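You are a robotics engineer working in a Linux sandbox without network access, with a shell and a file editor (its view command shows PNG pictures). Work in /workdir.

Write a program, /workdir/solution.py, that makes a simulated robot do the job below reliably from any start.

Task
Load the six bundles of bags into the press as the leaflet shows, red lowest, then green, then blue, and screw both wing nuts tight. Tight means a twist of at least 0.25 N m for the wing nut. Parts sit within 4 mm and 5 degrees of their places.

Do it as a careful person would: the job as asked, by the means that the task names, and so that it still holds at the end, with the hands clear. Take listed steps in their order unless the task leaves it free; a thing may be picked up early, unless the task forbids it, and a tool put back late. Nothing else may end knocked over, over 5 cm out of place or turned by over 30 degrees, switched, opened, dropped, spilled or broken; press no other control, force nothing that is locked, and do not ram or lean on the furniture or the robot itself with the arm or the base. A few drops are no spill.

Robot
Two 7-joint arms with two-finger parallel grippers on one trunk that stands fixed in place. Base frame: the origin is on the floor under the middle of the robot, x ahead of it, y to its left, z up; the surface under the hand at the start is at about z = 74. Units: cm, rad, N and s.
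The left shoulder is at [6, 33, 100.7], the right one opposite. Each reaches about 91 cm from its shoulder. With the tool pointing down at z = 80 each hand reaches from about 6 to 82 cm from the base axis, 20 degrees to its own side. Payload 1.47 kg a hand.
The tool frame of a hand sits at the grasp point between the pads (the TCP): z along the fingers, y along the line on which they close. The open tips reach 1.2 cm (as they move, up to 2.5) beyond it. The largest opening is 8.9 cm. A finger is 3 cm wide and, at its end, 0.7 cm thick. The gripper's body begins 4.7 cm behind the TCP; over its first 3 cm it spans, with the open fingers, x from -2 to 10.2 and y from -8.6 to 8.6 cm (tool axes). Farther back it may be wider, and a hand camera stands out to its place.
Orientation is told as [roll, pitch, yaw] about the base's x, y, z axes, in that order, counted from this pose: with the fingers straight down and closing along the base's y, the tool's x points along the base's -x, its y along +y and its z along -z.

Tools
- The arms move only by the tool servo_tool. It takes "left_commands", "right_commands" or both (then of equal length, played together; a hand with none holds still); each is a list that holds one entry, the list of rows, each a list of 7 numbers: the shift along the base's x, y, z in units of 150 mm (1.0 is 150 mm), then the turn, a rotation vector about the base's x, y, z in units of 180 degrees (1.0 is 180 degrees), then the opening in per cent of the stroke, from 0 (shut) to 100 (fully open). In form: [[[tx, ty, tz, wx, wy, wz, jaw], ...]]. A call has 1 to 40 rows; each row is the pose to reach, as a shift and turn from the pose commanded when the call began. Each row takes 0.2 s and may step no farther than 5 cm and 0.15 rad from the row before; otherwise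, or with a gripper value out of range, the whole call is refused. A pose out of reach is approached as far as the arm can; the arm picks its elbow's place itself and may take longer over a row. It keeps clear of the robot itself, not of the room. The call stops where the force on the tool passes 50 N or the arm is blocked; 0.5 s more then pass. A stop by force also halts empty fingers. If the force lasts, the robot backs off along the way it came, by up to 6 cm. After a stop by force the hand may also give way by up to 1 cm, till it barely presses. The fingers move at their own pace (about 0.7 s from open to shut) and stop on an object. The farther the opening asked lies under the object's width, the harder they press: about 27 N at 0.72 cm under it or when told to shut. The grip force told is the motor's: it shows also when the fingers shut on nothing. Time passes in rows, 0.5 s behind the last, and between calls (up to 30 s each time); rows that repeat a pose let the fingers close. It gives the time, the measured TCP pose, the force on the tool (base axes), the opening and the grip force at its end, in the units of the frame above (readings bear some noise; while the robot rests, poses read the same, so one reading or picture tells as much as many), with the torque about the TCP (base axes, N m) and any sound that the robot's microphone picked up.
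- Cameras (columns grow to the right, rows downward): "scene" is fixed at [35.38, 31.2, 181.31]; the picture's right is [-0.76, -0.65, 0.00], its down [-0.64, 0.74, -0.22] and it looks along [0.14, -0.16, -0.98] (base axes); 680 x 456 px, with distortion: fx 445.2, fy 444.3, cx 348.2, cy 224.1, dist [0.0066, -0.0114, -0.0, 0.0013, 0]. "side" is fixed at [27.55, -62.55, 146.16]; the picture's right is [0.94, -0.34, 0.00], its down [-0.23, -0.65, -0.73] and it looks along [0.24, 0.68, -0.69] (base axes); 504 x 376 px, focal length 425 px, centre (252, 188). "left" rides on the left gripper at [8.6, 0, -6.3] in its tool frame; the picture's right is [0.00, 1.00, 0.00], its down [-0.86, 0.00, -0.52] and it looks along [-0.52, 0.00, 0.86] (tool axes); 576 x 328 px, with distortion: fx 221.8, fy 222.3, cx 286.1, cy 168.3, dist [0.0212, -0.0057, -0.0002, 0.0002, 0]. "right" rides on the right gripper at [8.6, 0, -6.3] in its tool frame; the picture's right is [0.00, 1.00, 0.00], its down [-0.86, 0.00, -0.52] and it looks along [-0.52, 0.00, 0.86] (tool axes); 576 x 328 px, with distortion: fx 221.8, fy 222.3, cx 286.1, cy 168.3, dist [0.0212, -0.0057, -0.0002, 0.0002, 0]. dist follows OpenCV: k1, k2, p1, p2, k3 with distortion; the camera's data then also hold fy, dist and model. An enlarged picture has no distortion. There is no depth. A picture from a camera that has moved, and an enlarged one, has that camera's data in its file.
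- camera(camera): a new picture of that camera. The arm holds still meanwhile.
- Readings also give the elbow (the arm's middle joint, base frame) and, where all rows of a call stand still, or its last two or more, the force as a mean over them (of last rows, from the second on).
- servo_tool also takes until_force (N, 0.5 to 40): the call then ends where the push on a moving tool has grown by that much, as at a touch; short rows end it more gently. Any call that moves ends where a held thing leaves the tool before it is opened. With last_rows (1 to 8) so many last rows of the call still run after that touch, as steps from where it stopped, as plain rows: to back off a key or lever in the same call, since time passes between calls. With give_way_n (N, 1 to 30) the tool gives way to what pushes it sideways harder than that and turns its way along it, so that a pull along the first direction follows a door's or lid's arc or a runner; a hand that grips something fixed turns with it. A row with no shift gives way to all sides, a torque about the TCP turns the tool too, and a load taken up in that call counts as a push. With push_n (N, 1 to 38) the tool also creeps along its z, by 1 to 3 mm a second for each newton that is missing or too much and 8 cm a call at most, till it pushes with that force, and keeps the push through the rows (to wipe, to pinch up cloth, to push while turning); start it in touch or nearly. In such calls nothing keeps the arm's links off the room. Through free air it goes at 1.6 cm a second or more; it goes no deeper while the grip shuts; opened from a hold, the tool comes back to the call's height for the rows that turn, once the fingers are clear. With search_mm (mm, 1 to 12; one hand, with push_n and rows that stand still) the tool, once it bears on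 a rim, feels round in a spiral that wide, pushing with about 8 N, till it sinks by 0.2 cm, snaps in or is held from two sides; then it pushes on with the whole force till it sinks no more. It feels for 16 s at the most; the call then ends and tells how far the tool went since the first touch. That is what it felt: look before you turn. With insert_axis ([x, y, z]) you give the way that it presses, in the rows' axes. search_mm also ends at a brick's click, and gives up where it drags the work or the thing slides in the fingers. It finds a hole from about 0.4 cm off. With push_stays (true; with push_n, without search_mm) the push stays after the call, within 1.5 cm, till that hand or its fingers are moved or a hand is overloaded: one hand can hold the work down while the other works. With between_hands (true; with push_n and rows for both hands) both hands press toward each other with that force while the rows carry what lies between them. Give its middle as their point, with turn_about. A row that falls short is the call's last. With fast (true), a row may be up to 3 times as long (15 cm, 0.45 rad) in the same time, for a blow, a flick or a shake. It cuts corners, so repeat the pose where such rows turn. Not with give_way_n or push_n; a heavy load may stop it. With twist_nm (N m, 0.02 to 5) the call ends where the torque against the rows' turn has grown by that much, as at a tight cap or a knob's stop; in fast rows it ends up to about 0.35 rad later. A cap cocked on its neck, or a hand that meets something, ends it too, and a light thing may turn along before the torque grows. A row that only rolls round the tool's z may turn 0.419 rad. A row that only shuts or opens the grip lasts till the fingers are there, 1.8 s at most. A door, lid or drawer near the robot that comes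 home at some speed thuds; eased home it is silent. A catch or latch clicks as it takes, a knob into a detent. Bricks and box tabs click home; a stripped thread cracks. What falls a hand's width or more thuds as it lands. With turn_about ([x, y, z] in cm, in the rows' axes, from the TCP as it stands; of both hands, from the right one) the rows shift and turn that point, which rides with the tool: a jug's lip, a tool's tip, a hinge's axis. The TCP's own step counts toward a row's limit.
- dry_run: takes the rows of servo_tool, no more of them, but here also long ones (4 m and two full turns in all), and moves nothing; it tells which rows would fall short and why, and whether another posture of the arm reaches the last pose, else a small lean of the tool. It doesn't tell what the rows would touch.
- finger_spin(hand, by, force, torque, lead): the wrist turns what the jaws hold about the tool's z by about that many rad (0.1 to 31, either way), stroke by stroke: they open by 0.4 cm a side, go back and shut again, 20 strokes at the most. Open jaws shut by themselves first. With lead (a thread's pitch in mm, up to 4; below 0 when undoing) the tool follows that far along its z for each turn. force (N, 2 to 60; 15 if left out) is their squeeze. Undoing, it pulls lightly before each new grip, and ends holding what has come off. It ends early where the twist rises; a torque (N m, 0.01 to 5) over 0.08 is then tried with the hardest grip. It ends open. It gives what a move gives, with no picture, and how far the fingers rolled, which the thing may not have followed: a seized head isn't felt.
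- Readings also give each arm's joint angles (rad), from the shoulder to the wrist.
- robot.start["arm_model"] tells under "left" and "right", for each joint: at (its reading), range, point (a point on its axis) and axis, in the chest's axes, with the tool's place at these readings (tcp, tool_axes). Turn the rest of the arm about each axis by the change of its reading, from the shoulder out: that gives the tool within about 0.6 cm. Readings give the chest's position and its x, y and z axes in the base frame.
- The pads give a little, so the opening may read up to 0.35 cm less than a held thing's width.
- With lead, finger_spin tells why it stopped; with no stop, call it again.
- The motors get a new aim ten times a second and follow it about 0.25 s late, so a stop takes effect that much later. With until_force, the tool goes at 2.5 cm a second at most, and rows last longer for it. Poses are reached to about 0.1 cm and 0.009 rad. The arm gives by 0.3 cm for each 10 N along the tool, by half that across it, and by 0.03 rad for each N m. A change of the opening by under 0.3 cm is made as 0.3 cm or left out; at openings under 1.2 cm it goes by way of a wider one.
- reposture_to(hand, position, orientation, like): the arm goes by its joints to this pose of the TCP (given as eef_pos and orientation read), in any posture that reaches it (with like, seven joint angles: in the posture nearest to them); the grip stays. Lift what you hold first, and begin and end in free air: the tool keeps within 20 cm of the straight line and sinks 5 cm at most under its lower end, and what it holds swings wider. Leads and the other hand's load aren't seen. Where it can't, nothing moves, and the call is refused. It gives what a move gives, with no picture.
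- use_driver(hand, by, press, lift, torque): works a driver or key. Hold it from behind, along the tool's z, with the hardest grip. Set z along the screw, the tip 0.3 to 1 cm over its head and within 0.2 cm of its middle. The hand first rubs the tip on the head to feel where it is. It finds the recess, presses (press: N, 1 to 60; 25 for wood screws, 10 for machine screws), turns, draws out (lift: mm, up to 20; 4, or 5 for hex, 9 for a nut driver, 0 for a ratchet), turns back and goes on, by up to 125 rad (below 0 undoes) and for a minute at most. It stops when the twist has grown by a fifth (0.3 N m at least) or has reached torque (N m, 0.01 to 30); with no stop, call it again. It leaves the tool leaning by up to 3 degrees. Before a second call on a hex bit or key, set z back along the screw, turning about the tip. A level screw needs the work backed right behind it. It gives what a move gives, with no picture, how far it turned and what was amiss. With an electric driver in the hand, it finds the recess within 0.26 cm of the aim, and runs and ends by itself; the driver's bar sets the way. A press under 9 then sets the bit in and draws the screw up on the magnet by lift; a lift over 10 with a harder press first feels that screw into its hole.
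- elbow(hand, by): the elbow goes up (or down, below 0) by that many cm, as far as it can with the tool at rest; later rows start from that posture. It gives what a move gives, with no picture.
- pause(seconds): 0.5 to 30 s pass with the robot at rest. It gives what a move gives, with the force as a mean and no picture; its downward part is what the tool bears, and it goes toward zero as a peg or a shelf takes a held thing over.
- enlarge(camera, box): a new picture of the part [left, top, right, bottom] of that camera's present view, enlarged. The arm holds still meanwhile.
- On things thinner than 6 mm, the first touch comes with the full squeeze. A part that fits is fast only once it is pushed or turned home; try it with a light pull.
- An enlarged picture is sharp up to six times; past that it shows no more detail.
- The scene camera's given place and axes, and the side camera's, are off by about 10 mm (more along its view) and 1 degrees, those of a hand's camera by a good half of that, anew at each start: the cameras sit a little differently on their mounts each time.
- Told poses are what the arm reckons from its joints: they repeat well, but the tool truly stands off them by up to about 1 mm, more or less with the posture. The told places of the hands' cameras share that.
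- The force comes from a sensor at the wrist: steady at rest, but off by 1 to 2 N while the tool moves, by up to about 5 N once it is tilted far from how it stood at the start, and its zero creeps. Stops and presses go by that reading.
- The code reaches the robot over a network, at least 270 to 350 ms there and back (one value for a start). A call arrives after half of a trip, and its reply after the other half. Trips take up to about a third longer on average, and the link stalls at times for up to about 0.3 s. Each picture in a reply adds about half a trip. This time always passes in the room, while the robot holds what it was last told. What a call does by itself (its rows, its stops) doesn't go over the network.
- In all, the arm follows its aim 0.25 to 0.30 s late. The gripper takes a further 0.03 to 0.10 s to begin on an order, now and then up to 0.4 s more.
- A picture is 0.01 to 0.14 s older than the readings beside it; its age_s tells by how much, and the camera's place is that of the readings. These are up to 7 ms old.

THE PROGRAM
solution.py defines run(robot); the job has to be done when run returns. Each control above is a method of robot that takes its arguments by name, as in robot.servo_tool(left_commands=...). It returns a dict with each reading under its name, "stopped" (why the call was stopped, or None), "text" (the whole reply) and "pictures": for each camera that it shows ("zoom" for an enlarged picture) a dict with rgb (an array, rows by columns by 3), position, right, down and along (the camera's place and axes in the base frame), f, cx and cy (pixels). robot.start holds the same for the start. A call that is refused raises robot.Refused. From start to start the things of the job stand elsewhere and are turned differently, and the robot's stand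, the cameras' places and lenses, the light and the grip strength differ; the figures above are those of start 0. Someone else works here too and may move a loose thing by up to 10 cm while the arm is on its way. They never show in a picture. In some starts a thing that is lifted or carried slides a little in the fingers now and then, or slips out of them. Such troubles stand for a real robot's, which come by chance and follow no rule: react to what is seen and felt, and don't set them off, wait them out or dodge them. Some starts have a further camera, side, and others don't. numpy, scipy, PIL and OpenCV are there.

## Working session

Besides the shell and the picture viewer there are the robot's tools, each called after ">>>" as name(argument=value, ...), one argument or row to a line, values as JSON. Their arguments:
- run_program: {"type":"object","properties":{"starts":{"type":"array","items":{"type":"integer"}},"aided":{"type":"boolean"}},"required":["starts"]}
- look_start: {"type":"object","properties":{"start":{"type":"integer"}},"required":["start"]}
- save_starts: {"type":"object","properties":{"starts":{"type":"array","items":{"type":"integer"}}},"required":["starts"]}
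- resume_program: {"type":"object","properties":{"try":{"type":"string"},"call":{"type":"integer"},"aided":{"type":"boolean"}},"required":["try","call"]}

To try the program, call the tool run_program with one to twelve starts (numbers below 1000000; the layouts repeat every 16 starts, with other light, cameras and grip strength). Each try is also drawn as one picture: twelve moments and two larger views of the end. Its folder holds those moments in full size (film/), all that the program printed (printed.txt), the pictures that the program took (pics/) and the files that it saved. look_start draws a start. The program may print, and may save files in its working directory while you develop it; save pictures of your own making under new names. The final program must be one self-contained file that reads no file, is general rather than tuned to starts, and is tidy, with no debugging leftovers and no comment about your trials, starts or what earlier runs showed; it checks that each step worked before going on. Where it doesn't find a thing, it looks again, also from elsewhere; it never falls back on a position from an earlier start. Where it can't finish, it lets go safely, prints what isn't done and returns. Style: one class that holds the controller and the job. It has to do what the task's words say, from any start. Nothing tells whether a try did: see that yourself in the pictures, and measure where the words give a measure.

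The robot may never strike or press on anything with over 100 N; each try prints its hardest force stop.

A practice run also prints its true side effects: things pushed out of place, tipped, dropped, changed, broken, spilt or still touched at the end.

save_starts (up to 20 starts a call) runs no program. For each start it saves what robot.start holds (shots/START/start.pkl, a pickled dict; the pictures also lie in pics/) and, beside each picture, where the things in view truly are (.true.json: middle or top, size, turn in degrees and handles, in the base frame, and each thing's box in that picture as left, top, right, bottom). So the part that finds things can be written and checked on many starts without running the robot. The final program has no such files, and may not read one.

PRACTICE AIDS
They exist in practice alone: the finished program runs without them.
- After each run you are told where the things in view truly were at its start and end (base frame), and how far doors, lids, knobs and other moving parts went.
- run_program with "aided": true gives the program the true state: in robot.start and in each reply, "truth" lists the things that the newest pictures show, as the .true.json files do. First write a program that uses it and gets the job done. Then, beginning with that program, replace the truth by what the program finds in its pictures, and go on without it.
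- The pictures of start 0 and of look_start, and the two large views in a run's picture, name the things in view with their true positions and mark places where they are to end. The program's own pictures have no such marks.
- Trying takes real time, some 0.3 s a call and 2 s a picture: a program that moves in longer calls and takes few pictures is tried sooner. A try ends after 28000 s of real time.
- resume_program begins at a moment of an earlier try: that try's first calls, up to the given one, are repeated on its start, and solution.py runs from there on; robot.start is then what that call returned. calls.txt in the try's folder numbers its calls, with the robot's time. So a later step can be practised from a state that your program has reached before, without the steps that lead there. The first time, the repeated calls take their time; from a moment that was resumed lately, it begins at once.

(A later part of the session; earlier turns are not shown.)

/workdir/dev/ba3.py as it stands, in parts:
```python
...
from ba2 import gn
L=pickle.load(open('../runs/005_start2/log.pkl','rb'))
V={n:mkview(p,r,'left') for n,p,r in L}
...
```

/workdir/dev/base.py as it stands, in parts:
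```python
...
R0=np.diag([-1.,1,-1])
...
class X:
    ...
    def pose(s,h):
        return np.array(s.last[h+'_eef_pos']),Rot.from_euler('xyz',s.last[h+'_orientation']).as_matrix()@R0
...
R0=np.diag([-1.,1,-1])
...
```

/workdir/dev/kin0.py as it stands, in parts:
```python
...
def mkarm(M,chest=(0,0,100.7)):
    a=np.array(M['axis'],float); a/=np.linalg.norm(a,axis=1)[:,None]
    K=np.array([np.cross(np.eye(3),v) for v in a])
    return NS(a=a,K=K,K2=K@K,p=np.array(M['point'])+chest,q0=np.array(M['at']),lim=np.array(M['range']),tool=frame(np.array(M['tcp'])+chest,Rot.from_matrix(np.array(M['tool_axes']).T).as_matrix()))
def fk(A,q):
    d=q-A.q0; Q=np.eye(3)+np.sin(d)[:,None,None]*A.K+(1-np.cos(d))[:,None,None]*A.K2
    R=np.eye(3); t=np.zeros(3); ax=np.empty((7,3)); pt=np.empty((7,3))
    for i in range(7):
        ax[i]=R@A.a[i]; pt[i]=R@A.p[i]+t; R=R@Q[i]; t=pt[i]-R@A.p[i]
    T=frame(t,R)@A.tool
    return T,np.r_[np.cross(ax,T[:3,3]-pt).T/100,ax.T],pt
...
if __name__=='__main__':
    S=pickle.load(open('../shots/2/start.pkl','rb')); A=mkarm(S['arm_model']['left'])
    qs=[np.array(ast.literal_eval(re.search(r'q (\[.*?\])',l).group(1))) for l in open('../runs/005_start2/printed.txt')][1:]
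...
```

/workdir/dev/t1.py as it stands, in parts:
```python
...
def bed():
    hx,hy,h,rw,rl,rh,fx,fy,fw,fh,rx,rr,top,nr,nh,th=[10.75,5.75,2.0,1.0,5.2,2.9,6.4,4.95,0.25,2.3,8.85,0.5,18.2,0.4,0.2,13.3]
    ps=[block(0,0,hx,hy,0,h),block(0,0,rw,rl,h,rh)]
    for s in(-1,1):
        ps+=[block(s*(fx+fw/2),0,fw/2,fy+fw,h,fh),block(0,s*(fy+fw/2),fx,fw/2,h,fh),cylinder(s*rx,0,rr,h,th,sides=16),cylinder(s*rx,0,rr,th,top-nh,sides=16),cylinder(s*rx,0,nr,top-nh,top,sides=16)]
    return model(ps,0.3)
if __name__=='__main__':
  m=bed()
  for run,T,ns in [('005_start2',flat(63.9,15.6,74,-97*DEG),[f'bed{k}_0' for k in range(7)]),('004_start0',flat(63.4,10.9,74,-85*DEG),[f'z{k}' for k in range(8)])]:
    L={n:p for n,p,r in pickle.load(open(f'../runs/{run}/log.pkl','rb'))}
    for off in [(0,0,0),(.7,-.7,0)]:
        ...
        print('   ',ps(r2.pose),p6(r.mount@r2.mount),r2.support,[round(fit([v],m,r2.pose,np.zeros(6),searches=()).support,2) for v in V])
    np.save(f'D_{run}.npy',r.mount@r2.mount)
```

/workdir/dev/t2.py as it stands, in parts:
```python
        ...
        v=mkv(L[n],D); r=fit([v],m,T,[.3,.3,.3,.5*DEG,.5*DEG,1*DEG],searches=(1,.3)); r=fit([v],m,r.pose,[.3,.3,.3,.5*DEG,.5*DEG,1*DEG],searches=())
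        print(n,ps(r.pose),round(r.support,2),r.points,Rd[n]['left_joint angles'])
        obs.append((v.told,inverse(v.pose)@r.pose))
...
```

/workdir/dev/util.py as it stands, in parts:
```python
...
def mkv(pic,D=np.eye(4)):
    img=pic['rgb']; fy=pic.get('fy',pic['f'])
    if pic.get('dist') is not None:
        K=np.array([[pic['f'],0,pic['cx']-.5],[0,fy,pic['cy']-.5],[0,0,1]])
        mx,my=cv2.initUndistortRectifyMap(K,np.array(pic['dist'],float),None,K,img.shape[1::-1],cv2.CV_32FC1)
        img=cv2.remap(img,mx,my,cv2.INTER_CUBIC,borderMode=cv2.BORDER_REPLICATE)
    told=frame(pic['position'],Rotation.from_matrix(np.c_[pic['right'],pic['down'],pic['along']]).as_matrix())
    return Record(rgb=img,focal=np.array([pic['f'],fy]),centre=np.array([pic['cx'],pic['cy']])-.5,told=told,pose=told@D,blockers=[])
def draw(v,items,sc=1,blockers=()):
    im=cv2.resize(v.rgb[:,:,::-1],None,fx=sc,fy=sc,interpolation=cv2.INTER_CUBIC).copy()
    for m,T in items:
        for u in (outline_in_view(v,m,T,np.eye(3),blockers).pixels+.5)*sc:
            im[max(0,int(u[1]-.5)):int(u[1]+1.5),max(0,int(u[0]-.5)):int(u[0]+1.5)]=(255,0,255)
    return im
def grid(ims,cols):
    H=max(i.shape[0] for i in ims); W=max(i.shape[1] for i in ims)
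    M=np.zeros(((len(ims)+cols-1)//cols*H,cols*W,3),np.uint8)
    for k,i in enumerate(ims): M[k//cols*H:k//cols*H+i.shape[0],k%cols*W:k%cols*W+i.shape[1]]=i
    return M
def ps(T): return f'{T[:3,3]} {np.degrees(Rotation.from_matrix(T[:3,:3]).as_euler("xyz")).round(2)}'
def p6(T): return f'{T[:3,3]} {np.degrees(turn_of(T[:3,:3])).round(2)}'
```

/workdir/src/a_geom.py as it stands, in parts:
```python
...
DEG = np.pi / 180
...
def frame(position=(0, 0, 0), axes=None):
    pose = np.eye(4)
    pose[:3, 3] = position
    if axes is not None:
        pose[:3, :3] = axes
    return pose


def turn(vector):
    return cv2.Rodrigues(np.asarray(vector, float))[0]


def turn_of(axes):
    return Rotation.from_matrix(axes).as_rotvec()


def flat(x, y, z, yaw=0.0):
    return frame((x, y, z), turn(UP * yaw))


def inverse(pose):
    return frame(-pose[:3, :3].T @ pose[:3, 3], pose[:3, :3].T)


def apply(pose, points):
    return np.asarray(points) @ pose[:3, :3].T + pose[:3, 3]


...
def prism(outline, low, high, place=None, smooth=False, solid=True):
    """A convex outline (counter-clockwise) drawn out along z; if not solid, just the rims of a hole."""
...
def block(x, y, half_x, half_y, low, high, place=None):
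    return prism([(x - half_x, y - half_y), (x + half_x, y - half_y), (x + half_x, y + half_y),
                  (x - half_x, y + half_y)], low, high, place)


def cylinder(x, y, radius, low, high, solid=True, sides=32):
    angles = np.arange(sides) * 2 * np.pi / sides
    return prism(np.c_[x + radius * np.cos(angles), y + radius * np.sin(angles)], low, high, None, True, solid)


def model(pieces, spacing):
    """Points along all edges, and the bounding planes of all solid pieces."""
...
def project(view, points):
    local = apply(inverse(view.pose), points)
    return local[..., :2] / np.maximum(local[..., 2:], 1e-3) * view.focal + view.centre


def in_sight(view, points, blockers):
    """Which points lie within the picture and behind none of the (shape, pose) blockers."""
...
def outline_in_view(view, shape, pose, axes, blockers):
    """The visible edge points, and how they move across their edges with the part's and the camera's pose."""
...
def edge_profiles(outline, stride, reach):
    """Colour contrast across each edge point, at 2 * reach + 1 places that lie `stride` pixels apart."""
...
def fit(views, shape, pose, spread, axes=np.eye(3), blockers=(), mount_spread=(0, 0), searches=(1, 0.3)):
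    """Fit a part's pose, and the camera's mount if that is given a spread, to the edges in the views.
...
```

```bash
cd /workdir/dev && cat > t3.py <<'E'
from t1 import *
from scipy.optimize import least_squares
import kin0
m=bed(); R0=np.diag([-1.,1,-1])
NOM=frame((8.6,0,-6.3),Rotation.from_matrix(np.array([[0,1,0],[-.856,0,-.517],[-.517,0,.856]]).T).as_matrix())
def edges(v,T):
    o=outline_in_view(v,m,T,np.eye(3),()); reach=6; rows=np.arange(len(o.pixels))
    c,pk=edge_profiles(o,.5,reach); at=np.clip((pk*np.exp(-.5*(np.arange(-reach,reach+1)/3)**2)).argmax(1),1,2*reach-1)
    b,h,a=(c[rows,at+k] for k in(-1,0,1)); fr=np.clip(.5*(b-a)/np.minimum(b-2*h+a,-1e-6),-.5,.5)
    miss=.5*(at-reach+fr); ok=(pk[rows,at]>0)&(abs(miss)<1.5)
    # model points
    sight=apply(inverse(T),v.pose[:3,3])-m.points; f1,f2=(sight*m.face1).sum(1)>0,(sight*m.face2).sum(1)>0
    ch=np.flatnonzero(np.where(m.sharp,f1|f2,f1^f2)); ch=ch[in_sight(v,apply(T,m.points[ch]),[(m,T)])]
    return m.points[ch][ok],(o.pixels+o.across*miss[:,None])[ok],o.across[ok]
for run,st,T,ns in [('005_start2',2,flat(63.93,15.67,74.1,-96.4*DEG),[f'bed{k}_0' for k in range(7)]),('004_start0',0,flat(63.56,10.97,73.9,-85.6*DEG),[f'z{k}' for k in range(8)])]:
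    LL=pickle.load(open(f'../runs/{run}/log.pkl','rb')); L={n:p for n,p,r in LL}; Rd={n:r for n,p,r in LL}
    A=kin0.mkarm(pickle.load(open(f'../shots/{st}/start.pkl','rb'))['arm_model']['left'])
    D=np.load(f'D_{run}.npy'); obs=[]
    for n in ns:
        v=mkv(L[n],D); r=fit([v],m,T,[.3,.3,.3,.5*DEG,.5*DEG,1*DEG],searches=(1,.3)); r=fit([v],m,r.pose,[.3,.3,.3,.5*DEG,.5*DEG,1*DEG],searches=())
        E=frame(Rd[n]['left_eef_pos'],Rotation.from_euler('xyz',Rd[n]['left_orientation']).as_matrix()@R0)
        obs.append((v,E,np.array(Rd[n]['left_joint angles']),edges(v,r.pose)))
        print(n,'told vs eef',p6(inverse(E@NOM)@v.told),'world',v.told[:3,3]-(E@NOM)[:3,3], 'fk',p6(inverse(E)@kin0.fk(A,obs[-1][2])[0]))
    for mode in ['told','eef','told+Rw','told+f','told+joint','told+f+c','told+Rw+f']:
        def res(x):
            Dx=frame(x[:3],turn(x[3:6])); B=frame(T[:3,3]+x[6:9],turn(x[9:12])@T[:3,:3]); out=[]
            for v,E,q,(P,uv,nn) in obs:
                C=E@NOM if mode.startswith('eef') else v.told
                if 'Rw' in mode: C=frame(C[:3,3],turn(x[12:15])@C[:3,:3])
                if 'joint' in mode: C=kin0.fk(A,q+x[15:22])[0]@inverse(kin0.fk(A,q)[0])@C
                w=Record(pose=C@Dx,focal=v.focal*(1+(x[22] if '+f' in mode else 0)),centre=v.centre+(x[23:25]*v.focal if '+c' in mode else 0))
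                out.append(((project(w,apply(B,P))-uv)*nn).sum(1))
            return np.r_[np.concatenate(out),x[12:]*10]
        s=least_squares(res,np.zeros(25)); x=s.x
        print(mode,'rms',s.fun.std().round(3),'D',x[:3],np.degrees(x[3:6]),'B',x[6:9],np.degrees(x[9:12]),'X',np.degrees(x[12:22][abs(x[12:22])>1e-6]),x[22:])
    print('floor',np.concatenate([((project(v,apply(fit([v],m,fit([v],m,T,[.3,.3,.3,.5*DEG,.5*DEG,1*DEG]).pose,[.3,.3,.3,.5*DEG,.5*DEG,1*DEG],searches=()).pose,P))-uv)*nn).sum(1) for v,E,q,(P,uv,nn) in obs]).std())
E
python t3.py
```

```text
bed0_0 told vs eef [-0.093 -0.113 -0.008] [ 0.29  0.03 -0.12] world [0.113 0.093 0.007] fk [ 0.01  -0.034  0.037] [-0.01  0.07 -0.01]
bed1_0 told vs eef [-0.007 -0.207  0.056] [-0.09 -0.2  -0.17] world [0.212 0.006 0.033] fk [ 0.066  0.015 -0.006] [0.02 0.09 0.04]
bed2_0 told vs eef [-0.023 -0.026 -0.207] [ 0.13  0.05 -0.02] world [0.122 0.022 0.17 ] fk [ 0.008 -0.053 -0.054] [ 0.07  0.1  -0.11]
bed3_0 told vs eef [-0.109  0.051 -0.098] [ 0.01  0.13 -0.26] world [0.109 0.012 0.109] fk [0.012 0.009 0.   ] [-0.09  0.   -0.05]
bed4_0 told vs eef [-0.041  0.129 -0.038] [-0.08  0.03 -0.15] world [ 0.108 -0.004  0.091] fk [ 0.02  -0.069  0.025] [0.02 0.07 0.05]
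bed5_0 told vs eef [-0.126 -0.053 -0.029] [-0.02  0.19 -0.1 ] world [0.134 0.035 0.014] fk [0.02  0.06  0.061] [-0.11 -0.04  0.01]
bed6_0 told vs eef [ 0.152 -0.098 -0.081] [0.01 0.06 0.05] world [0.182 0.058 0.051] fk [ 0.008 -0.013  0.042] [-0.   -0.01  0.09]
told rms 1.329 D [-0.498 -0.589 -1.535] [-0.037 -1.082  1.931] B [-0.007  0.016  0.069] [-0.026  0.076 -2.253] X [] [0. 0. 0.]
eef rms 1.2 D [-0.615 -0.66  -1.494] [-0.094 -0.858  1.286] B [-0.142 -0.044 -0.035] [-0.107  0.057 -1.682] X [] [0. 0. 0.]
told+Rw rms 0.767 D [-0.761 -0.55  -1.521] [ 0.008 -0.545 -0.069] B [-0.054  0.016  0.05 ] [-0.139  0.105 -0.965] X [ 0.103  0.103 -0.729] [0. 0. 0.]
told+f rms 1.323 D [-0.481 -0.599 -1.188] [-0.05  -1.12   1.971] B [-0.007  0.017  0.07 ] [-0.032  0.101 -2.297] X [] [-0.011  0.     0.   ]
told+joint rms 0.661 D [-0.34  -0.654 -1.226] [ 0.107 -2.294  2.876] B [ 0.314  0.22  -0.069] [ 0.008 -0.406 -0.436] X [-0.001 -0.214 -0.     0.074 -0.378 -0.174  3.317] [0. 0. 0.]
told+f+c rms 1.306 D [-0.527 -0.612 -1.116] [ 0.442 -0.068  1.866] B [-0.006  0.013  0.069] [-0.041  0.078 -2.171] X [] [-0.012  0.017 -0.009]
told+Rw+f rms 0.752 D [-0.741 -0.563 -1.187] [-0.007 -0.583 -0.033] B [-0.023  0.013  0.052] [-0.15   0.081 -1.005] X [ 0.096  0.057 -0.729] [-0.01  0.    0.  ]
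floor 0.5480172191543845
z0 told vs eef [-0.064 -0.123 -0.018] [-0.    0.    0.01] world [0.123 0.064 0.017] fk [-0.018  0.047  0.025] [-0.02  0.03  0.02]
z1 told vs eef [ 0.009 -0.237  0.029] [-0.25 -0.02  0.  ] world [ 0.234 -0.01   0.05 ] fk [ 0.022  0.051 -0.048] [-0.02  0.03 -0.05]
z2 told vs eef [-0.116 -0.166 -0.096] [ 0.02 -0.02 -0.06] world [ 0.191  0.116 -0.004] fk [ 0.009  0.071 -0.082] [-0.13  0.07  0.03]
z3 told vs eef [-0.15   0.027 -0.05 ] [ 0.01  0.04 -0.05] world [0.15  0.027 0.051] fk [0.068 0.074 0.087] [-0.1   0.06  0.01]
z4 told vs eef [-0.04  -0.004 -0.031] [-0.09 -0.08  0.03] world [ 0.04  -0.019  0.024] fk [-0.055 -0.005 -0.032] [ 0.08  0.01 -0.06]
z5 told vs eef [0.053 0.134 0.014] [ 0.1  -0.04  0.07] world [0.104 0.083 0.057] fk [ 0.001  0.052 -0.019] [-0.04  0.02 -0.  ]
z6 told vs eef [-0.146 -0.075 -0.096] [-0.02 -0.06  0.08] world [0.175 0.018 0.071] fk [-0.009  0.017 -0.024] [0.02 0.05 0.04]
z7 told vs eef [ 0.12  -0.112 -0.031] [-0.03 -0.11  0.13] world [ 0.152  0.068 -0.002] fk [-0.064  0.001  0.047] [ 0.06 -0.03 -0.06]
told rms 0.847 D [-0.246  0.505  0.184] [-0.32  -0.236 -0.34 ] B [-0.    -0.005 -0.013] [-0.008  0.069  0.131] X [] [0. 0. 0.]
eef rms 0.915 D [-0.254  0.483  0.07 ] [-0.345 -0.231 -0.334] B [-0.119 -0.064  0.064] [-0.026  0.057  0.193] X [] [0. 0. 0.]
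told+Rw rms 0.814 D [-0.259  0.475  0.217] [-0.354 -0.226 -0.305] B [-0.228  0.156 -0.079] [0.265 0.489 0.179] X [0.264 0.372 0.056] [0. 0. 0.]
told+f rms 0.838 D [-0.254  0.499  0.339] [-0.34  -0.225 -0.337] B [ 0.003 -0.005 -0.007] [-0.023  0.012  0.126] X [] [-0.006  0.     0.   ]
told+joint rms 0.67 D [-3.418  1.109  0.686] [ -0.372  11.751 -20.181] B [ 0.137 -0.244  0.271] [-0.015 -0.428 -0.107] X [ -0.001  -0.514   0.269   0.165  -0.155  -0.069 -23.128] [0. 0. 0.]
told+f+c rms 0.783 D [-0.229  0.538  0.239] [-0.701  0.211 -0.329] B [ 0.005 -0.003 -0.006] [0.005 0.016 0.212] X [] [-0.005  0.009  0.008]
told+Rw+f rms 0.796 D [-0.274  0.459  0.438] [-0.396 -0.209 -0.286] B [-0.269  0.09  -0.083] [0.129 0.499 0.174] X [0.149 0.445 0.075] [-0.009  0.     0.   ]
floor 0.5355820611863732
```

```bash
cd /workdir/dev && cat > dims.py <<'E'
from util import *
import a_geom
from scipy.optimize import least_squares
def raw(pieces,counts=None,spacing=.15):
    j=lambda n:np.concatenate([getattr(p,n) for p in pieces]); s,sp=j('start'),j('end')-j('start')
    if counts is None: counts=np.maximum(1,np.round(np.linalg.norm(sp,axis=1)/spacing).astype(int))
    e=np.repeat(np.arange(len(s)),counts); sh=np.concatenate([(np.arange(c)+.5)/c for c in counts])
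    return s[e]+sp[e]*sh[:,None],counts
def edges(v,m,T,reach):
    o=outline_in_view(v,m,T,np.eye(3),()); rows=np.arange(len(o.pixels))
    c,pk=edge_profiles(o,.5,reach); at=np.clip((pk*np.exp(-.5*(np.arange(-reach,reach+1)/(.6*reach))**2)).argmax(1),1,2*reach-1)
    b,h,a=(c[rows,at+k] for k in(-1,0,1)); fr=np.clip(.5*(b-a)/np.minimum(b-2*h+a,-1e-6),-.5,.5)
    miss=.5*(at-reach+fr); w=pk[rows,at]
    sight=apply(inverse(T),v.pose[:3,3])-m.points; f1,f2=(sight*m.face1).sum(1)>0,(sight*m.face2).sum(1)>0
    ch=np.flatnonzero(np.where(m.sharp,f1|f2,f1^f2)); ch=ch[in_sight(v,apply(T,m.points[ch]),[(m,T)]+v.blockers)]
    return ch,o.pixels+o.across*miss[:,None],o.across,w
def dims(L,D,groups,build,g,free,T,sp=.15,spread=(.4,.4,.2,.3*DEG,.3*DEG,2*DEG),name='a'):
    g=dict(g); V=[[mkv(L[n],D) for n in gr] for gr in groups]
    m=model(build(**g),sp); Ts=[fit(vs,m,T,spread).pose for vs in V]
    for reach in (16,10,8,6,5):
        m=model(build(**g),sp); cnt=raw(build(**g),None,sp)[1]
        ob=[[edges(v,m,t,reach) for v in vs] for vs,t in zip(V,Ts)]
        def st(x): return {**g,**{k:g[k]+d for k,d in zip(free,x)}},[frame(t[:3,3]+y[:3],turn(y[3:])@t[:3,:3]) for t,y in zip(Ts,x[len(free):].reshape(-1,6))]
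        def res(x):
            gg,tt=st(x); P=raw(build(**gg),cnt)[0]; out=[x[:len(free)]*3]
            for vs,t,os in zip(V,tt,ob):
                out+=[((project(v,apply(t,P[i]))-uv)*n).sum(1)*np.sqrt(w) for v,(i,uv,n,w) in zip(vs,os)]
                out+=[turn_of(t[:3,:3]@T[:3,:3].T)[:2]/(.05*DEG)*.3]
            return np.concatenate(out)
        s=least_squares(res,np.zeros(len(free)+6*len(V)),loss='cauchy',f_scale=reach/8,max_nfev=8); g,Ts=st(s.x)
    print(name,{k:round(v,3) for k,v in g.items()},'med',np.median(abs(s.fun)).round(2)); [print('   ',ps(t)) for t in Ts]
    m=model(build(**g),sp); cv2.imwrite(f'/tmp/{name}.png',grid([draw(v,[(m,t)]) for vs,t in zip(V,Ts) for v in vs],3))
    return g
def fences(fx,fy,fw,h,fh): return [p for s in(-1,1) for p in (block(s*(fx+fw/2),0,fw/2,fy+fw,h,fh),block(0,s*(fy+fw/2),fx,fw/2,h,fh))]
def holes(rx,hr,h): return [cylinder(s*rx,0,hr,0,h,False) for s in(-1,1)]
if __name__=='__main__':
    L={n:p for n,p,r in pickle.load(open('../runs/005_start2/log.pkl','rb'))}; D=frame((-.77,-.53,-1.52),turn(np.array([.05,-.55,0])*DEG))
    def board(hx,hy,h,rw,rl,rh,fx,fy,fw,fh,rx,hr): return [block(0,0,hx,hy,0,h),block(0,0,rw,rl,h,rh)]+fences(fx,fy,fw,h,fh)+holes(rx,hr,h)
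    dims(L,D,[[f'board{k}_{j}' for j in range(3)] for k in range(3)],board,dict(hx=10.5,hy=5.3,h=.8,rw=1,rl=5.2,rh=1.7,fx=6.4,fy=4.95,fw=.25,fh=1.1,rx=8.85,hr=.6),'hy h rw rl fx fy fw fh rx hr'.split(),flat(41.9,45,74,170*DEG),name='board')
    def top(hx,hy,h,rw,rl,rh,rx,hr): return [block(0,0,hx,hy,0,h),block(0,0,rw,rl,h,rh)]+holes(rx,hr,h)
    dims(L,D,[[f'top{k}_{j}' for j in range(2)] for k in range(3)],top,dict(hx=10.5,hy=5.3,h=1.4,rw=1,rl=4.25,rh=2.3,rx=8.85,hr=.6),'hy h rw rl rh rx hr'.split(),flat(45.5,20.6,74,-119*DEG),name='top')
    def beam(hx,hy,h,rx,hr): return [block(0,0,hx,hy,0,h)]+holes(rx,hr,h)
    dims(L,D,[[f'beam{k}_{j}' for j in range(2)] for k in range(2)],beam,dict(hx=10.5,hy=1.5,h=1.6,rx=8.85,hr=.6),'hy h rx hr'.split(),flat(75,39.8,74,-85*DEG),name='beam')
    def ring(r,hr,h): return [cylinder(0,0,r,0,h),cylinder(0,0,hr,0,h,False)]
    dims(L,D,[[f'buf{k}_0'] for k in range(2)],ring,dict(r=1.3,hr=.57,h=1.8),['hr','h'],flat(74.9,22.1,74),name='buf')
    dims(L,D,[[f'wash{k}_0'] for k in range(3)],ring,dict(r=1.5,hr=.53,h=.3),['hr','h'],flat(73.1,0,75.8),name='wash')
    def bun(hx,hy,h,b): return [block(0,0,hx,hy,0,h),block(0,0,b,hy+.005,0,h+.005)]
    dims(L,D,[[f'bun{k}_0'] for k in range(2)],bun,dict(hx=2.5,hy=4.75,h=2.2,b=1.2),['hx','b'],flat(62.5,40.3,74,135*DEG),name='bun')
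    def bed(hx,hy,h,rw,rl,rh,fx,fy,fw,fh,rx,rr,top,nr,nh,th,tr): return [block(0,0,hx,hy,0,h),block(0,0,rw,rl,h,rh)]+fences(fx,fy,fw,h,fh)+[p for s in(-1,1) for p in (cylinder(s*rx,0,rr,h,th,sides=16),cylinder(s*rx,0,tr,th,top-nh,sides=16),cylinder(s*rx,0,nr,top-nh,top,sides=16))]
    dims(L,D,[[n for n in L if n.startswith(f'bed{k}')] for k in range(7)],bed,dict(hx=10.75,hy=5.75,h=2,rw=1,rl=5.2,rh=2.9,fx=6.4,fy=4.95,fw=.25,fh=2.3,rx=8.85,rr=.5,top=18.2,nr=.4,nh=.2,th=13.3,tr=.5),'hy h rw rl rh fx fy fw fh rx rr top nr nh th tr'.split(),flat(63.9,15.6,74,-96.6*DEG),sp=.25,name='bed')
E
time python dims.py
```

```text
board {'hx': 10.5, 'hy': np.float64(5.291), 'h': np.float64(0.826), 'rw': np.float64(0.98), 'rl': np.float64(5.185), 'rh': 1.7, 'fx': np.float64(6.267), 'fy': np.float64(4.911), 'fw': np.float64(0.304), 'fh': np.float64(1.17), 'rx': np.float64(8.804), 'hr': np.float64(0.59)} med 0.21
    [41.827 44.97  74.306] [  0.04   0.03 170.79]
    [42.042 44.869 74.28 ] [  0.1   -0.06 170.85]
    [42.084 45.075 74.333] [ -0.04  -0.06 170.77]
top {'hx': 10.5, 'hy': np.float64(5.285), 'h': np.float64(1.359), 'rw': np.float64(1.167), 'rl': np.float64(4.474), 'rh': np.float64(2.235), 'rx': np.float64(8.802), 'hr': np.float64(0.595)} med 0.08
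    [45.519 20.727 74.381] [  -0.02   -0.19 -117.93]
    [45.738 20.512 74.402] [  -0.01   -0.11 -118.01]
    [45.516 20.424 74.363] [  -0.24   -0.13 -118.01]
beam {'hx': 10.5, 'hy': np.float64(1.495), 'h': np.float64(1.522), 'rx': np.float64(8.806), 'hr': np.float64(0.593)} med 0.07
    [75.077 39.918 74.556] [ -0.01  -0.11 -84.34]
    [74.816 40.124 74.4  ] [ -0.07  -0.   -84.27]
buf {'r': 1.3, 'hr': np.float64(0.56), 'h': np.float64(1.755)} med 0.08
    [75.024 22.187 74.547] [-0.   -0.   -0.93]
    [74.876 22.362 74.505] [-0.13  0.02  1.24]
wash {'r': 1.5, 'hr': np.float64(0.547), 'h': np.float64(0.303)} med 0.1
    [73.189  0.12  76.362] [-0.    0.   -0.48]
    [73.176  0.343 76.351] [-0.01 -0.02 -0.12]
    [73.021  0.451 76.345] [-0.05 -0.02 -1.66]
bun {'hx': np.float64(2.471), 'hy': 4.75, 'h': 2.2, 'b': np.float64(1.259)} med 0.09
    [62.53  40.473 74.327] [  0.    -0.02 135.87]
    [62.351 40.532 74.147] [  0.14  -0.37 135.83]
bed {'hx': 10.75, 'hy': np.float64(5.754), 'h': np.float64(1.8), 'rw': np.float64(0.968), 'rl': np.float64(5.198), 'rh': np.float64(2.677), 'fx': np.float64(6.354), 'fy': np.float64(4.951), 'fw': np.float64(0.244), 'fh': np.float64(2.198), 'rx': np.float64(8.87), 'rr': np.float64(0.502), 'top': np.float64(18.137), 'nr': np.float64(0.41), 'nh': np.float64(0.217), 'th': np.float64(13.154), 'tr': np.float64(0.505)} med 0.27
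    [63.927 15.681 74.373] [  0.02  -0.18 -96.62]
    [63.936 15.811 74.391] [ -0.01  -0.34 -96.6 ]
    [64.014 15.448 74.409] [  0.1   -0.27 -96.77]
    [63.788 15.582 74.37 ] [ -0.03  -0.32 -96.77]
    [63.778 15.762 74.399] [ -0.22  -0.3  -96.76]
    [63.832 15.556 74.328] [  0.06  -0.29 -96.74]
    [64.072 15.499 74.142] [  0.13  -0.41 -96.76]
real	0m18.606s
user	0m31.295s
sys	0m0.316s
```

```bash
cd /workdir/dev && cat > d2.py <<'E'
from dims import *
def bed(hx,hy,h,rw,rl,rh,fx,fy,fw,fh,rx,rr,top,nr,nh,th,tr): return [block(0,0,hx,hy,0,h),block(0,0,rw,rl,h,rh)]+fences(fx,fy,fw,h,fh)+[p for s in(-1,1) for p in (cylinder(s*rx,0,rr,h,th,sides=16),cylinder(s*rx,0,tr,th,top-nh,sides=16),cylinder(s*rx,0,nr,top-nh,top,sides=16))]
g=dict(hx=10.7,hy=5.72,h=1.8,rw=.98,rl=5.18,rh=2.7,fx=6.28,fy=4.91,fw=.3,fh=2.17,rx=8.8,rr=.5,top=18.1,nr=.4,nh=.2,th=13.1,tr=.5)
fr='hx hy h rw rl rh fx fy fw fh rr top nr nh th tr'.split()
L={n:p for n,p,r in pickle.load(open('../runs/005_start2/log.pkl','rb'))}; D=frame((-.77,-.53,-1.12),turn(np.array([.05,-.55,0])*DEG))
dims(L,D,[[n for n in L if n.startswith(f'bed{k}')] for k in range(7)],bed,g,fr,flat(63.9,15.6,74,-96.7*DEG),sp=.25,name='bed',spread=(.3,.3,.1,.2*DEG,.2*DEG,.5*DEG))
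L={n:p for n,p,r in pickle.load(open('../runs/004_start0/log.pkl','rb'))}; D=np.load('D_004_start0.npy')
dims(L,D,[[f'z{k}']+[n for n in L if n.startswith(f'r{k}_')] for k in range(8)],bed,g,fr,flat(63.56,10.97,74.2,-85.5*DEG),sp=.25,name='bed0',spread=(.3,.3,.2,.2*DEG,.2*DEG,.5*DEG))
E
python d2.py | sed 's/np.float64//g'; python - <<'E'
import cv2
a=cv2.imread('/tmp/bed.png'); print(a.shape); cv2.imwrite('/tmp/a.png',a[326:326*4])
E
```

```text
bed {'hx': (10.666), 'hy': (5.716), 'h': (1.75), 'rw': (0.96), 'rl': (5.153), 'rh': (2.625), 'fx': (6.301), 'fy': (4.911), 'fw': (0.241), 'fh': (2.152), 'rx': 8.8, 'rr': (0.498), 'top': (17.964), 'nr': (0.406), 'nh': (0.215), 'th': (13.02), 'tr': (0.501)} med 0.28
    [63.934 15.687 74.304] [  0.03  -0.18 -96.62]
    [63.982 15.816 74.342] [ -0.01  -0.34 -96.6 ]
    [63.969 15.46  74.356] [  0.1   -0.25 -96.76]
    [63.796 15.612 74.324] [ -0.02  -0.32 -96.77]
    [63.816 15.766 74.36 ] [ -0.22  -0.31 -96.76]
    [63.822 15.578 74.267] [  0.07  -0.3  -96.74]
    [64.045 15.52  74.196] [  0.01  -0.28 -96.72]
bed0 {'hx': (10.701), 'hy': (5.711), 'h': (1.601), 'rw': (0.956), 'rl': (5.152), 'rh': (2.446), 'fx': (6.326), 'fy': (4.924), 'fw': (0.234), 'fh': (1.927), 'rx': 8.8, 'rr': (0.499), 'top': (17.848), 'nr': (0.405), 'nh': (0.214), 'th': (12.908), 'tr': (0.501)} med 0.23
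    [63.525 10.979 74.505] [  0.03  -0.01 -85.62]
    [63.474 10.965 74.491] [  0.01   0.03 -85.61]
    [63.627 10.998 74.521] [  0.1   -0.06 -85.59]
    [63.546 11.001 74.487] [ -0.05  -0.1  -85.6 ]
    [63.499 10.896 74.585] [ -0.13  -0.04 -85.62]
    [63.472 10.958 74.491] [ -0.14   0.08 -85.51]
    [63.533 10.895 74.536] [ -0.04  -0.13 -85.58]
    [63.542 10.991 74.537] [ -0.02   0.05 -85.62]
(1956, 1728, 3)
```

View /tmp/a.png

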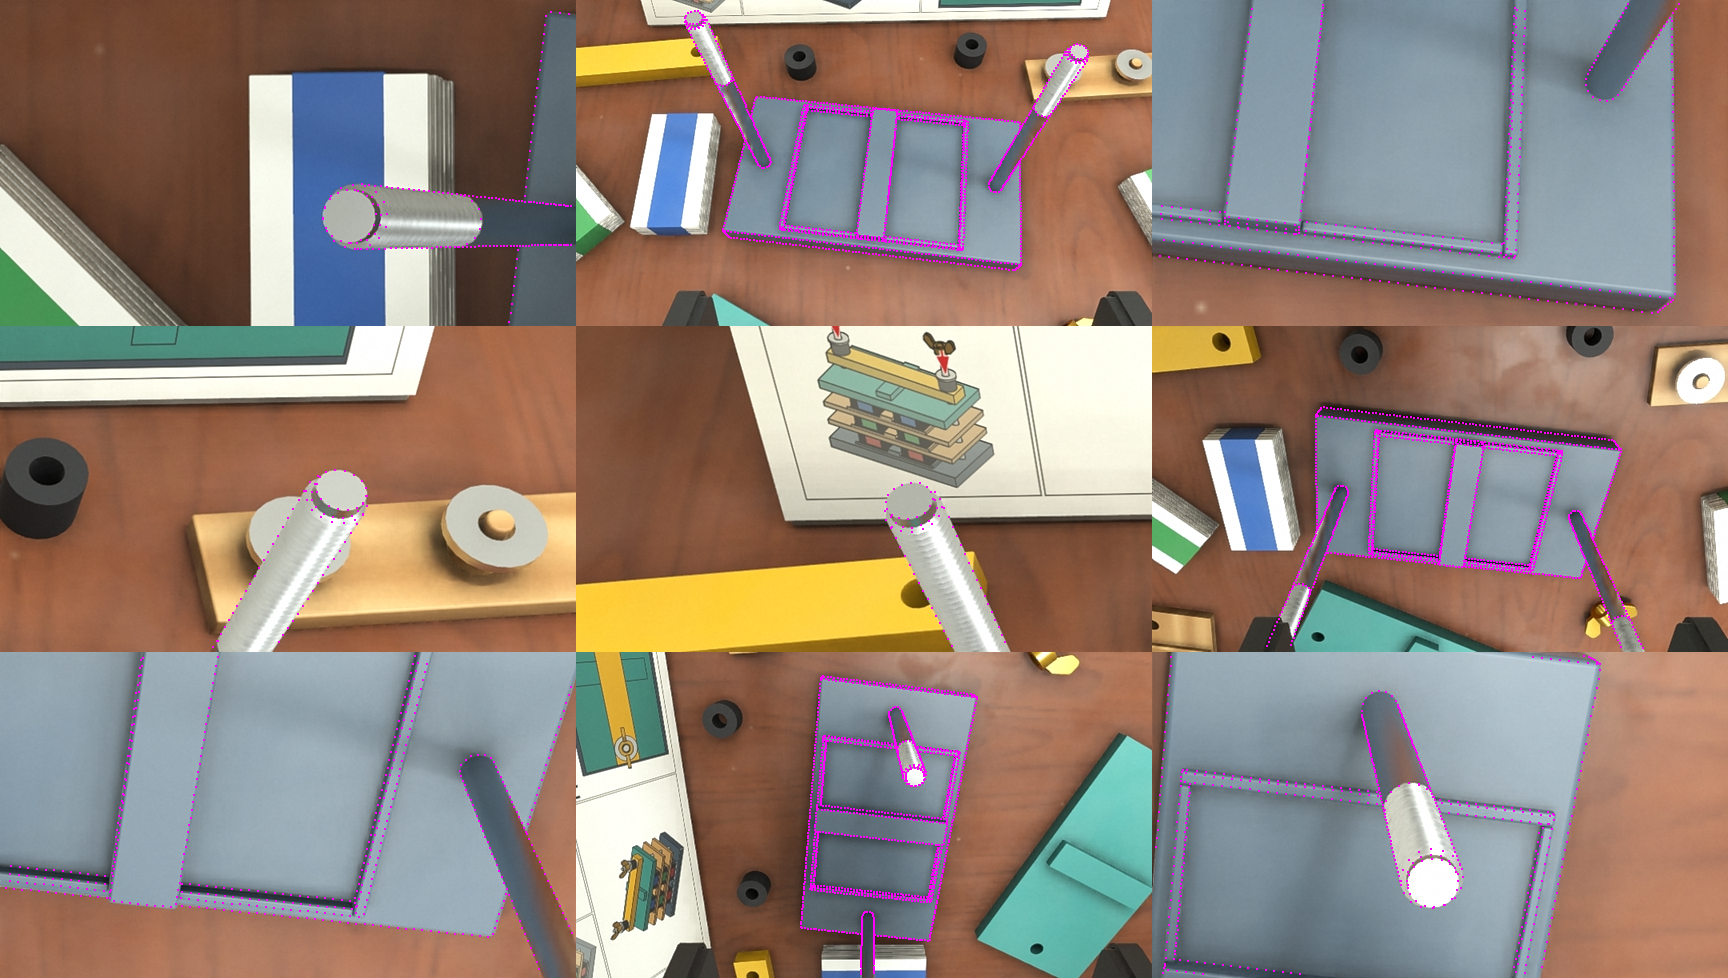

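```bash
cd /workdir/dev && cat > d3.py <<'E'
from dims import *
L={n:p for n,p,r in pickle.load(open('../runs/005_start2/log.pkl','rb'))}; D=frame((-.77,-.53,-1.12),turn(np.array([.05,-.55,0])*DEG))
def nut(r,hr,h,t,x0,z0,x1,z1,x2,z2,x3,z3,x4,z4,x5,z5,x6,z6):
    w=[(x0,z0),(x1,z1),(x2,z2),(x3,z3),(x4,z4),(x5,z5),(x6,z6)]
    return [cylinder(0,0,r,0,h),cylinder(0,0,hr,0,h,False)]+[prism(w,-t,t,flat(0,0,0,a)@frame(axes=turn([np.pi/2,0,0]))) for a in(0,np.pi)]
g=dict(r=.95,hr=.5,h=1.2,t=.2,x0=.8,z0=.27,x1=1.55,z1=.45,x2=2.35,z2=1.4,x3=2.45,z3=1.95,x4=2.1,z4=2.35,x5=1.55,z5=2.35,x6=.8,z6=1.15)
m=model(nut(**g),.1)
best=None
for s in(0,180):
    T=flat(51.7,2.5,74.95,(-51+s)*DEG)@frame(axes=turn([np.pi/2,0,0]))@frame((0,0,-1.2))
    r=fit([mkv(L['nut1_0'],D)],m,T,(.4,.4,.1,.02,.02,.05)); print(s,r.support)
    if best is None or r.support>best.support: best=r
print(ps(best.pose))
dims(L,D,[[f'nut{k}_0'] for k in range(5)],nut,g,'hr h t z0 x1 z1 x2 z2 x3 z3 x4 z4 x5 z5 z6'.split(),best.pose,sp=.08,name='nut',spread=(.3,.3,.1,.01,.01,.02))
E
python d3.py | sed 's/np.float64//g'
```

```text
0 0.8503401360544217
180 0.32525951557093424
[52.743  3.245 75.074] [ 90.13   0.85 -49.7 ]
nut {'r': 0.95, 'hr': (0.533), 'h': (1.22), 't': (0.19), 'x0': 0.8, 'z0': (0.249), 'x1': (1.582), 'z1': (0.416), 'x2': (2.466), 'z2': (1.414), 'x3': (2.37), 'z3': (2.14), 'x4': (2.141), 'z4': (2.436), 'x5': (1.428), 'z5': (2.328), 'x6': 0.8, 'z6': (1.204)} med 0.26
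    [52.795  3.439 74.66 ] [ 89.46   1.34 -49.96]
    [52.702  3.253 75.001] [ 90.63  -0.01 -50.49]
    [52.586  3.413 74.925] [ 90.13   0.69 -50.13]
    [52.562  3.474 74.95 ] [ 89.75   0.35 -49.98]
    [52.664  3.598 74.985] [ 89.56   0.15 -50.1 ]
```

View /tmp/nut.png

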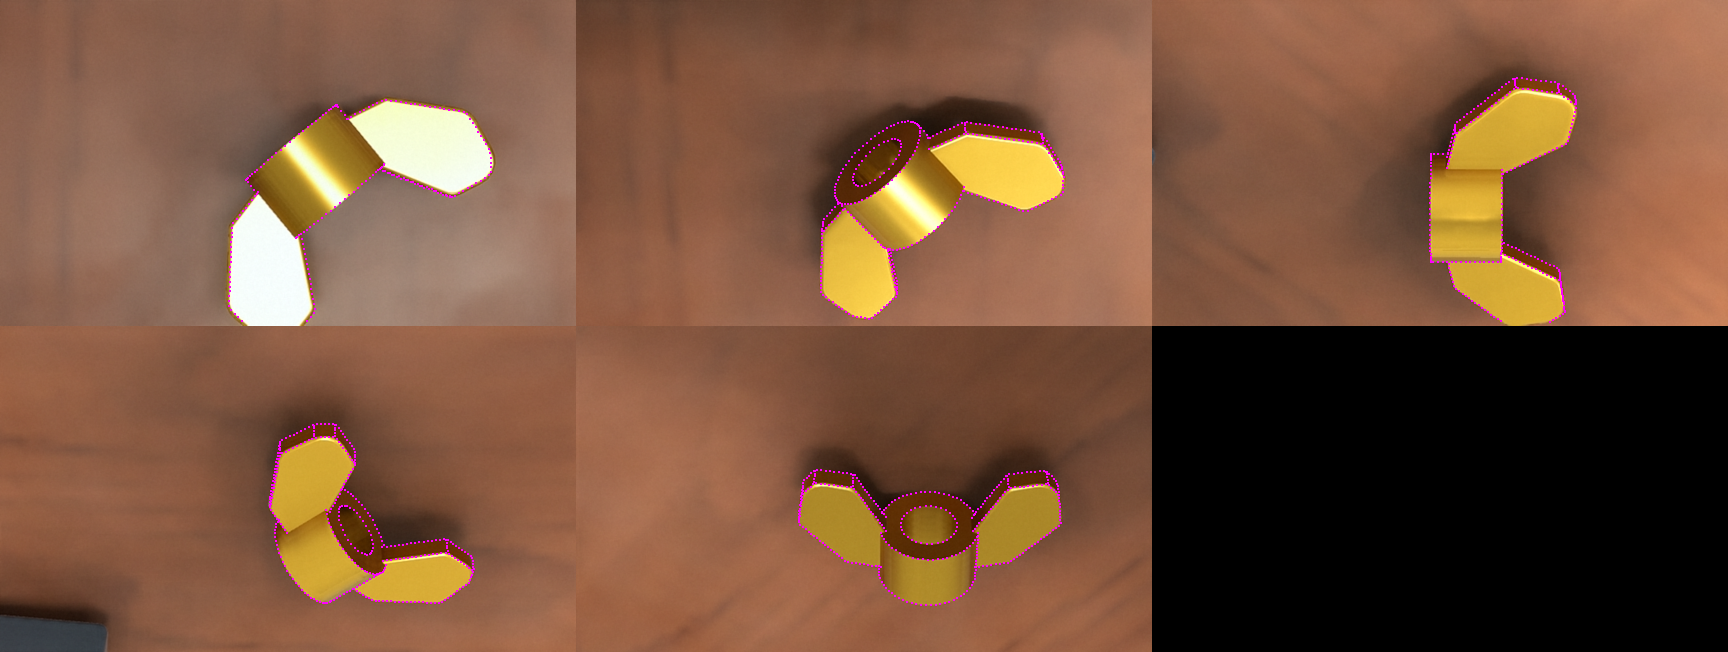

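```bash
cd /workdir/dev && python - <<'E'
import pickle,numpy as np
np.set_printoptions(precision=2,suppress=True,linewidth=170)
from kin0 import *
for s in (0,2):
  S=pickle.load(open(f'../shots/{s}/start.pkl','rb'))
  if s==0: print({k:(v if k not in('pictures','arm_model','text') else '...') for k,v in S.items()}); print(S['arm_model'].keys(), S['arm_model']['left'].keys())
  for h in('left','right'):
    A=mkarm(S['arm_model'][h]); T,J,pt=fk(A,np.zeros(7)); print(s,h,'zero pose'); print(np.c_[pt,J[3:].T,A.lim]); print(T[:3])
E
for s in 0 1 2 3 4 5 6 7 8 9 10 11 12 13 14 15; do python - <<E
import pickle
S=pickle.load(open('/workdir/shots/$s/start.pkl','rb')); print($s,S['chest position'],S['left_eef_pos'],S['right_eef_pos'],S['left_orientation'],S['pictures']['scene']['position'],S['pictures']['left']['rgb'].shape,S['pictures']['left']['f'],list(S['pictures']))
E
done
```

```text
{'stopped': None, 'text': '...', 'time_s': 0.0, 'left_eef_pos': [39.62, 23.92, 108.18], 'left_orientation': [0.0, 0.0, 0.0], 'left_ft_force': [0.0, 0.0, 0.0], 'left_ft_torque': [0.0, 0.0, 0.0], 'left_finger_gap': 8.88, 'left_grip_force': 0.0, 'left_joint angles': [0.576, -0.456, -0.241, 2.135, -0.106, 1.452, -2.77], 'left_elbow': [-0.3, 38.59, 129.32], 'right_eef_pos': [37.93, -9.75, 108.27], 'right_orientation': [0.0, 0.0, 0.0], 'right_ft_force': [0.0, 0.0, 0.0], 'right_ft_torque': [0.0, 0.0, 0.0], 'right_finger_gap': 8.88, 'right_grip_force': 0.0, 'right_joint angles': [0.836, -0.286, -0.175, 1.998, -0.051, 1.426, -2.466], 'right_elbow': [4.4, -36.11, 130.31], 'chest position': [-0.0, -0.02, 100.72], 'chest axes': [[1.0, -0.0002, 0.0], [0.0002, 1.0, 0.0], [0.0, 0.0, 1.0]], 'pictures': '...', 'arm_model': '...'}
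dict_keys(['left', 'right']) dict_keys(['at', 'range', 'point', 'axis', 'slides', 'tcp', 'tool_axes'])
0 left zero pose
[[  6.     33.    100.7     0.      0.     -1.     -3.054   3.054]
 [  6.     33.    100.7    -0.      1.      0.     -2.025   2.059]
 [  6.     32.996 130.005   0.     -0.     -1.     -3.054   3.054]
 [ 11.255  33.    129.997  -0.      1.     -0.     -0.052   3.159]
 [  3.498  33.003 164.242   0.     -0.     -1.     -3.054   3.054]
 [  3.498  33.003 164.242  -0.      1.     -0.     -1.658   3.107]
 [ -4.1    32.998 173.943   0.     -0.     -1.     -3.054   3.054]]
[[ -1.     -0.     -0.     -4.094]
 [  0.     -1.      0.     32.995]
 [ -0.      0.      1.    188.923]]
0 right zero pose
[[  6.    -33.    100.7     0.      0.      1.     -3.054   3.054]
 [  6.    -33.    100.7     0.      1.      0.     -2.025   2.059]
 [  6.    -33.001 130.005   0.      0.      1.     -3.054   3.054]
 [ 11.249 -33.001 130.004  -0.      1.     -0.     -0.052   3.159]
 [  3.502 -32.997 164.256   0.      0.      1.     -3.054   3.054]
 [  3.502 -32.997 164.256   0.      1.     -0.     -1.658   3.107]
 [ -4.101 -32.999 173.962   0.      0.      1.     -3.054   3.054]]
[[ -1.     -0.      0.     -4.104]
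 [  0.     -1.      0.    -32.998]
 [  0.      0.      1.    188.942]]
2 left zero pose
[[  6.     33.    100.7     0.      0.     -1.     -3.054   3.054]
 [  6.     33.    100.7    -0.      1.      0.     -2.025   2.059]
 [  5.996  33.006 129.997   0.     -0.     -1.     -3.054   3.054]
 [ 11.244  33.002 129.999  -0.      1.     -0.     -0.052   3.159]
 [  3.49   33.003 164.251  -0.     -0.     -1.     -3.054   3.054]
 [  3.49   33.003 164.251   0.      1.     -0.     -1.658   3.107]
 [ -4.103  33.006 173.955   0.     -0.     -1.     -3.054   3.054]]
[[ -1.     -0.     -0.     -4.1  ]
 [  0.     -1.      0.     33.017]
 [ -0.      0.      1.    188.936]]
2 right zero pose
[[  6.    -33.    100.7     0.      0.      1.     -3.054   3.054]
 [  6.    -33.    100.7    -0.      1.      0.     -2.025   2.059]
 [  6.001 -32.999 130.002   0.      0.      1.     -3.054   3.054]
 [ 11.247 -32.999 130.005  -0.      1.      0.     -0.052   3.159]
 [  3.5   -33.002 164.263   0.     -0.      1.     -3.054   3.054]
 [  3.5   -33.002 164.263  -0.      1.      0.     -1.658   3.107]
 [ -4.1   -33.005 173.963   0.     -0.      1.     -3.054   3.054]]
[[ -1.      0.      0.     -4.103]
 [ -0.     -1.     -0.    -33.004]
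 [  0.     -0.      1.    188.943]]
0 [-0.0, -0.02, 100.72] [39.62, 23.92, 108.18] [37.93, -9.75, 108.27] [0.0, 0.0, 0.0] [ 35.38  31.2  181.31] (328, 576, 3) 221.8 ['scene', 'right', 'left', 'side']
1 [-0.01, 0.02, 100.7] [43.38, 16.04, 106.21] [37.27, -12.13, 107.08] [-0.002, 0.0, -0.002] [ 24.86 -23.45 181.87] (328, 576, 3) 221.8 ['scene', 'right', 'left', 'side']
2 [-0.01, -0.01, 100.7] [39.15, 24.56, 109.64] [38.73, -5.95, 106.39] [-0.005, 0.004, 0.004] [ 10.55  32.94 223.36] (328, 576, 3) 221.8 ['scene', 'right', 'left', 'side']
3 [-0.03, -0.01, 100.7] [44.74, 20.56, 100.54] [41.82, -19.75, 101.48] [0.0, 0.0, 0.0] [ 30.23  34.95 190.09] (328, 576, 3) 221.8 ['scene', 'right', 'left', 'side']
4 [-0.0, 0.0, 100.69] [41.39, 20.62, 109.25] [41.77, -19.93, 107.45] [0.0, 0.0, -0.002] [ 13.93 -16.31 221.16] (328, 576, 3) 221.8 ['scene', 'right', 'left', 'side']
5 [-0.01, 0.01, 100.71] [37.1, 12.43, 109.61] [43.04, -17.02, 103.15] [0.0, 0.0, -0.002] [ 29.46 -28.53 182.32] (328, 576, 3) 221.8 ['scene', 'right', 'left', 'side']
6 [-0.01, 0.03, 100.7] [37.5, 11.27, 108.52] [41.76, -19.92, 105.59] [0.0, 0.0, 0.0] [ 30.76  24.87 183.01] (328, 576, 3) 221.8 ['scene', 'right', 'left', 'side']
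7 [-0.0, -0.01, 100.72] [43.82, 15.0, 104.54] [39.55, -24.01, 106.3] [0.0, -0.002, -0.002] [ 66.03   8.67 190.76] (328, 576, 3) 221.8 ['scene', 'right', 'left', 'side']
8 [-0.01, 0.01, 100.7] [38.11, 26.22, 109.65] [44.51, -12.78, 101.26] [-0.003, 0.0, 0.0] [ 32.77  27.83 185.21] (328, 576, 3) 221.8 ['scene', 'right', 'left', 'side']
9 [-0.0, 0.0, 100.7] [44.96, 11.04, 105.49] [39.57, -24.07, 108.13] [0.0, 0.0, 0.0] [ 31.05  -7.04 187.08] (328, 576, 3) 221.8 ['scene', 'right', 'left', 'side']
10 [0.01, -0.01, 100.72] [42.93, 17.28, 103.24] [45.82, -17.2, 99.46] [0.0, 0.0, 0.0] [ 76.11   5.92 182.69] (328, 576, 3) 221.8 ['scene', 'right', 'left', 'side']
11 [-0.02, 0.01, 100.72] [42.61, 18.0, 104.83] [37.1, -12.54, 107.13] [0.002, 0.002, -0.002] [ 29.31  27.87 181.02] (328, 576, 3) 221.8 ['scene', 'right', 'left', 'side']
12 [0.01, -0.03, 100.71] [41.21, 21.08, 109.43] [44.12, -14.04, 105.15] [0.002, -0.002, 0.0] [ 31.61  -3.65 188.79] (328, 576, 3) 221.8 ['scene', 'right', 'left', 'side']
13 [0.01, -0.0, 100.71] [43.06, 17.02, 106.33] [43.44, -15.92, 104.49] [0.0, 0.0, 0.0] [ 28.66  13.56 184.31] (328, 576, 3) 221.8 ['scene', 'right', 'left', 'side']
14 [-0.01, -0.02, 100.71] [47.11, 25.16, 100.49] [38.02, -9.41, 107.98] [0.0, 0.0, 0.0] [ 83.44   6.18 220.75] (328, 576, 3) 221.8 ['scene', 'right', 'left', 'side']
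15 [0.01, -0.01, 100.71] [44.41, 13.24, 105.21] [42.68, -17.9, 106.65] [-0.002, -0.002, 0.0] [ 31.15  -7.94 191.15] (328, 576, 3) 221.8 ['scene', 'right', 'left', 'side']
```

```bash
cd /workdir && ls src dev
```

```text
dev:
D2.npy
D_004_start0.npy
D_005_start2.npy
ba1.py
ba2.py
ba3.py
base.py
d2.py
d3.py
dims.py
e1.py
e2.py
e3.py
e4.py
e5.py
kin0.py
lib0.py
mont.py
t1.py
t2.py
t3.py
util.py
vis0.py
x.npy

src:
a_geom.py
```

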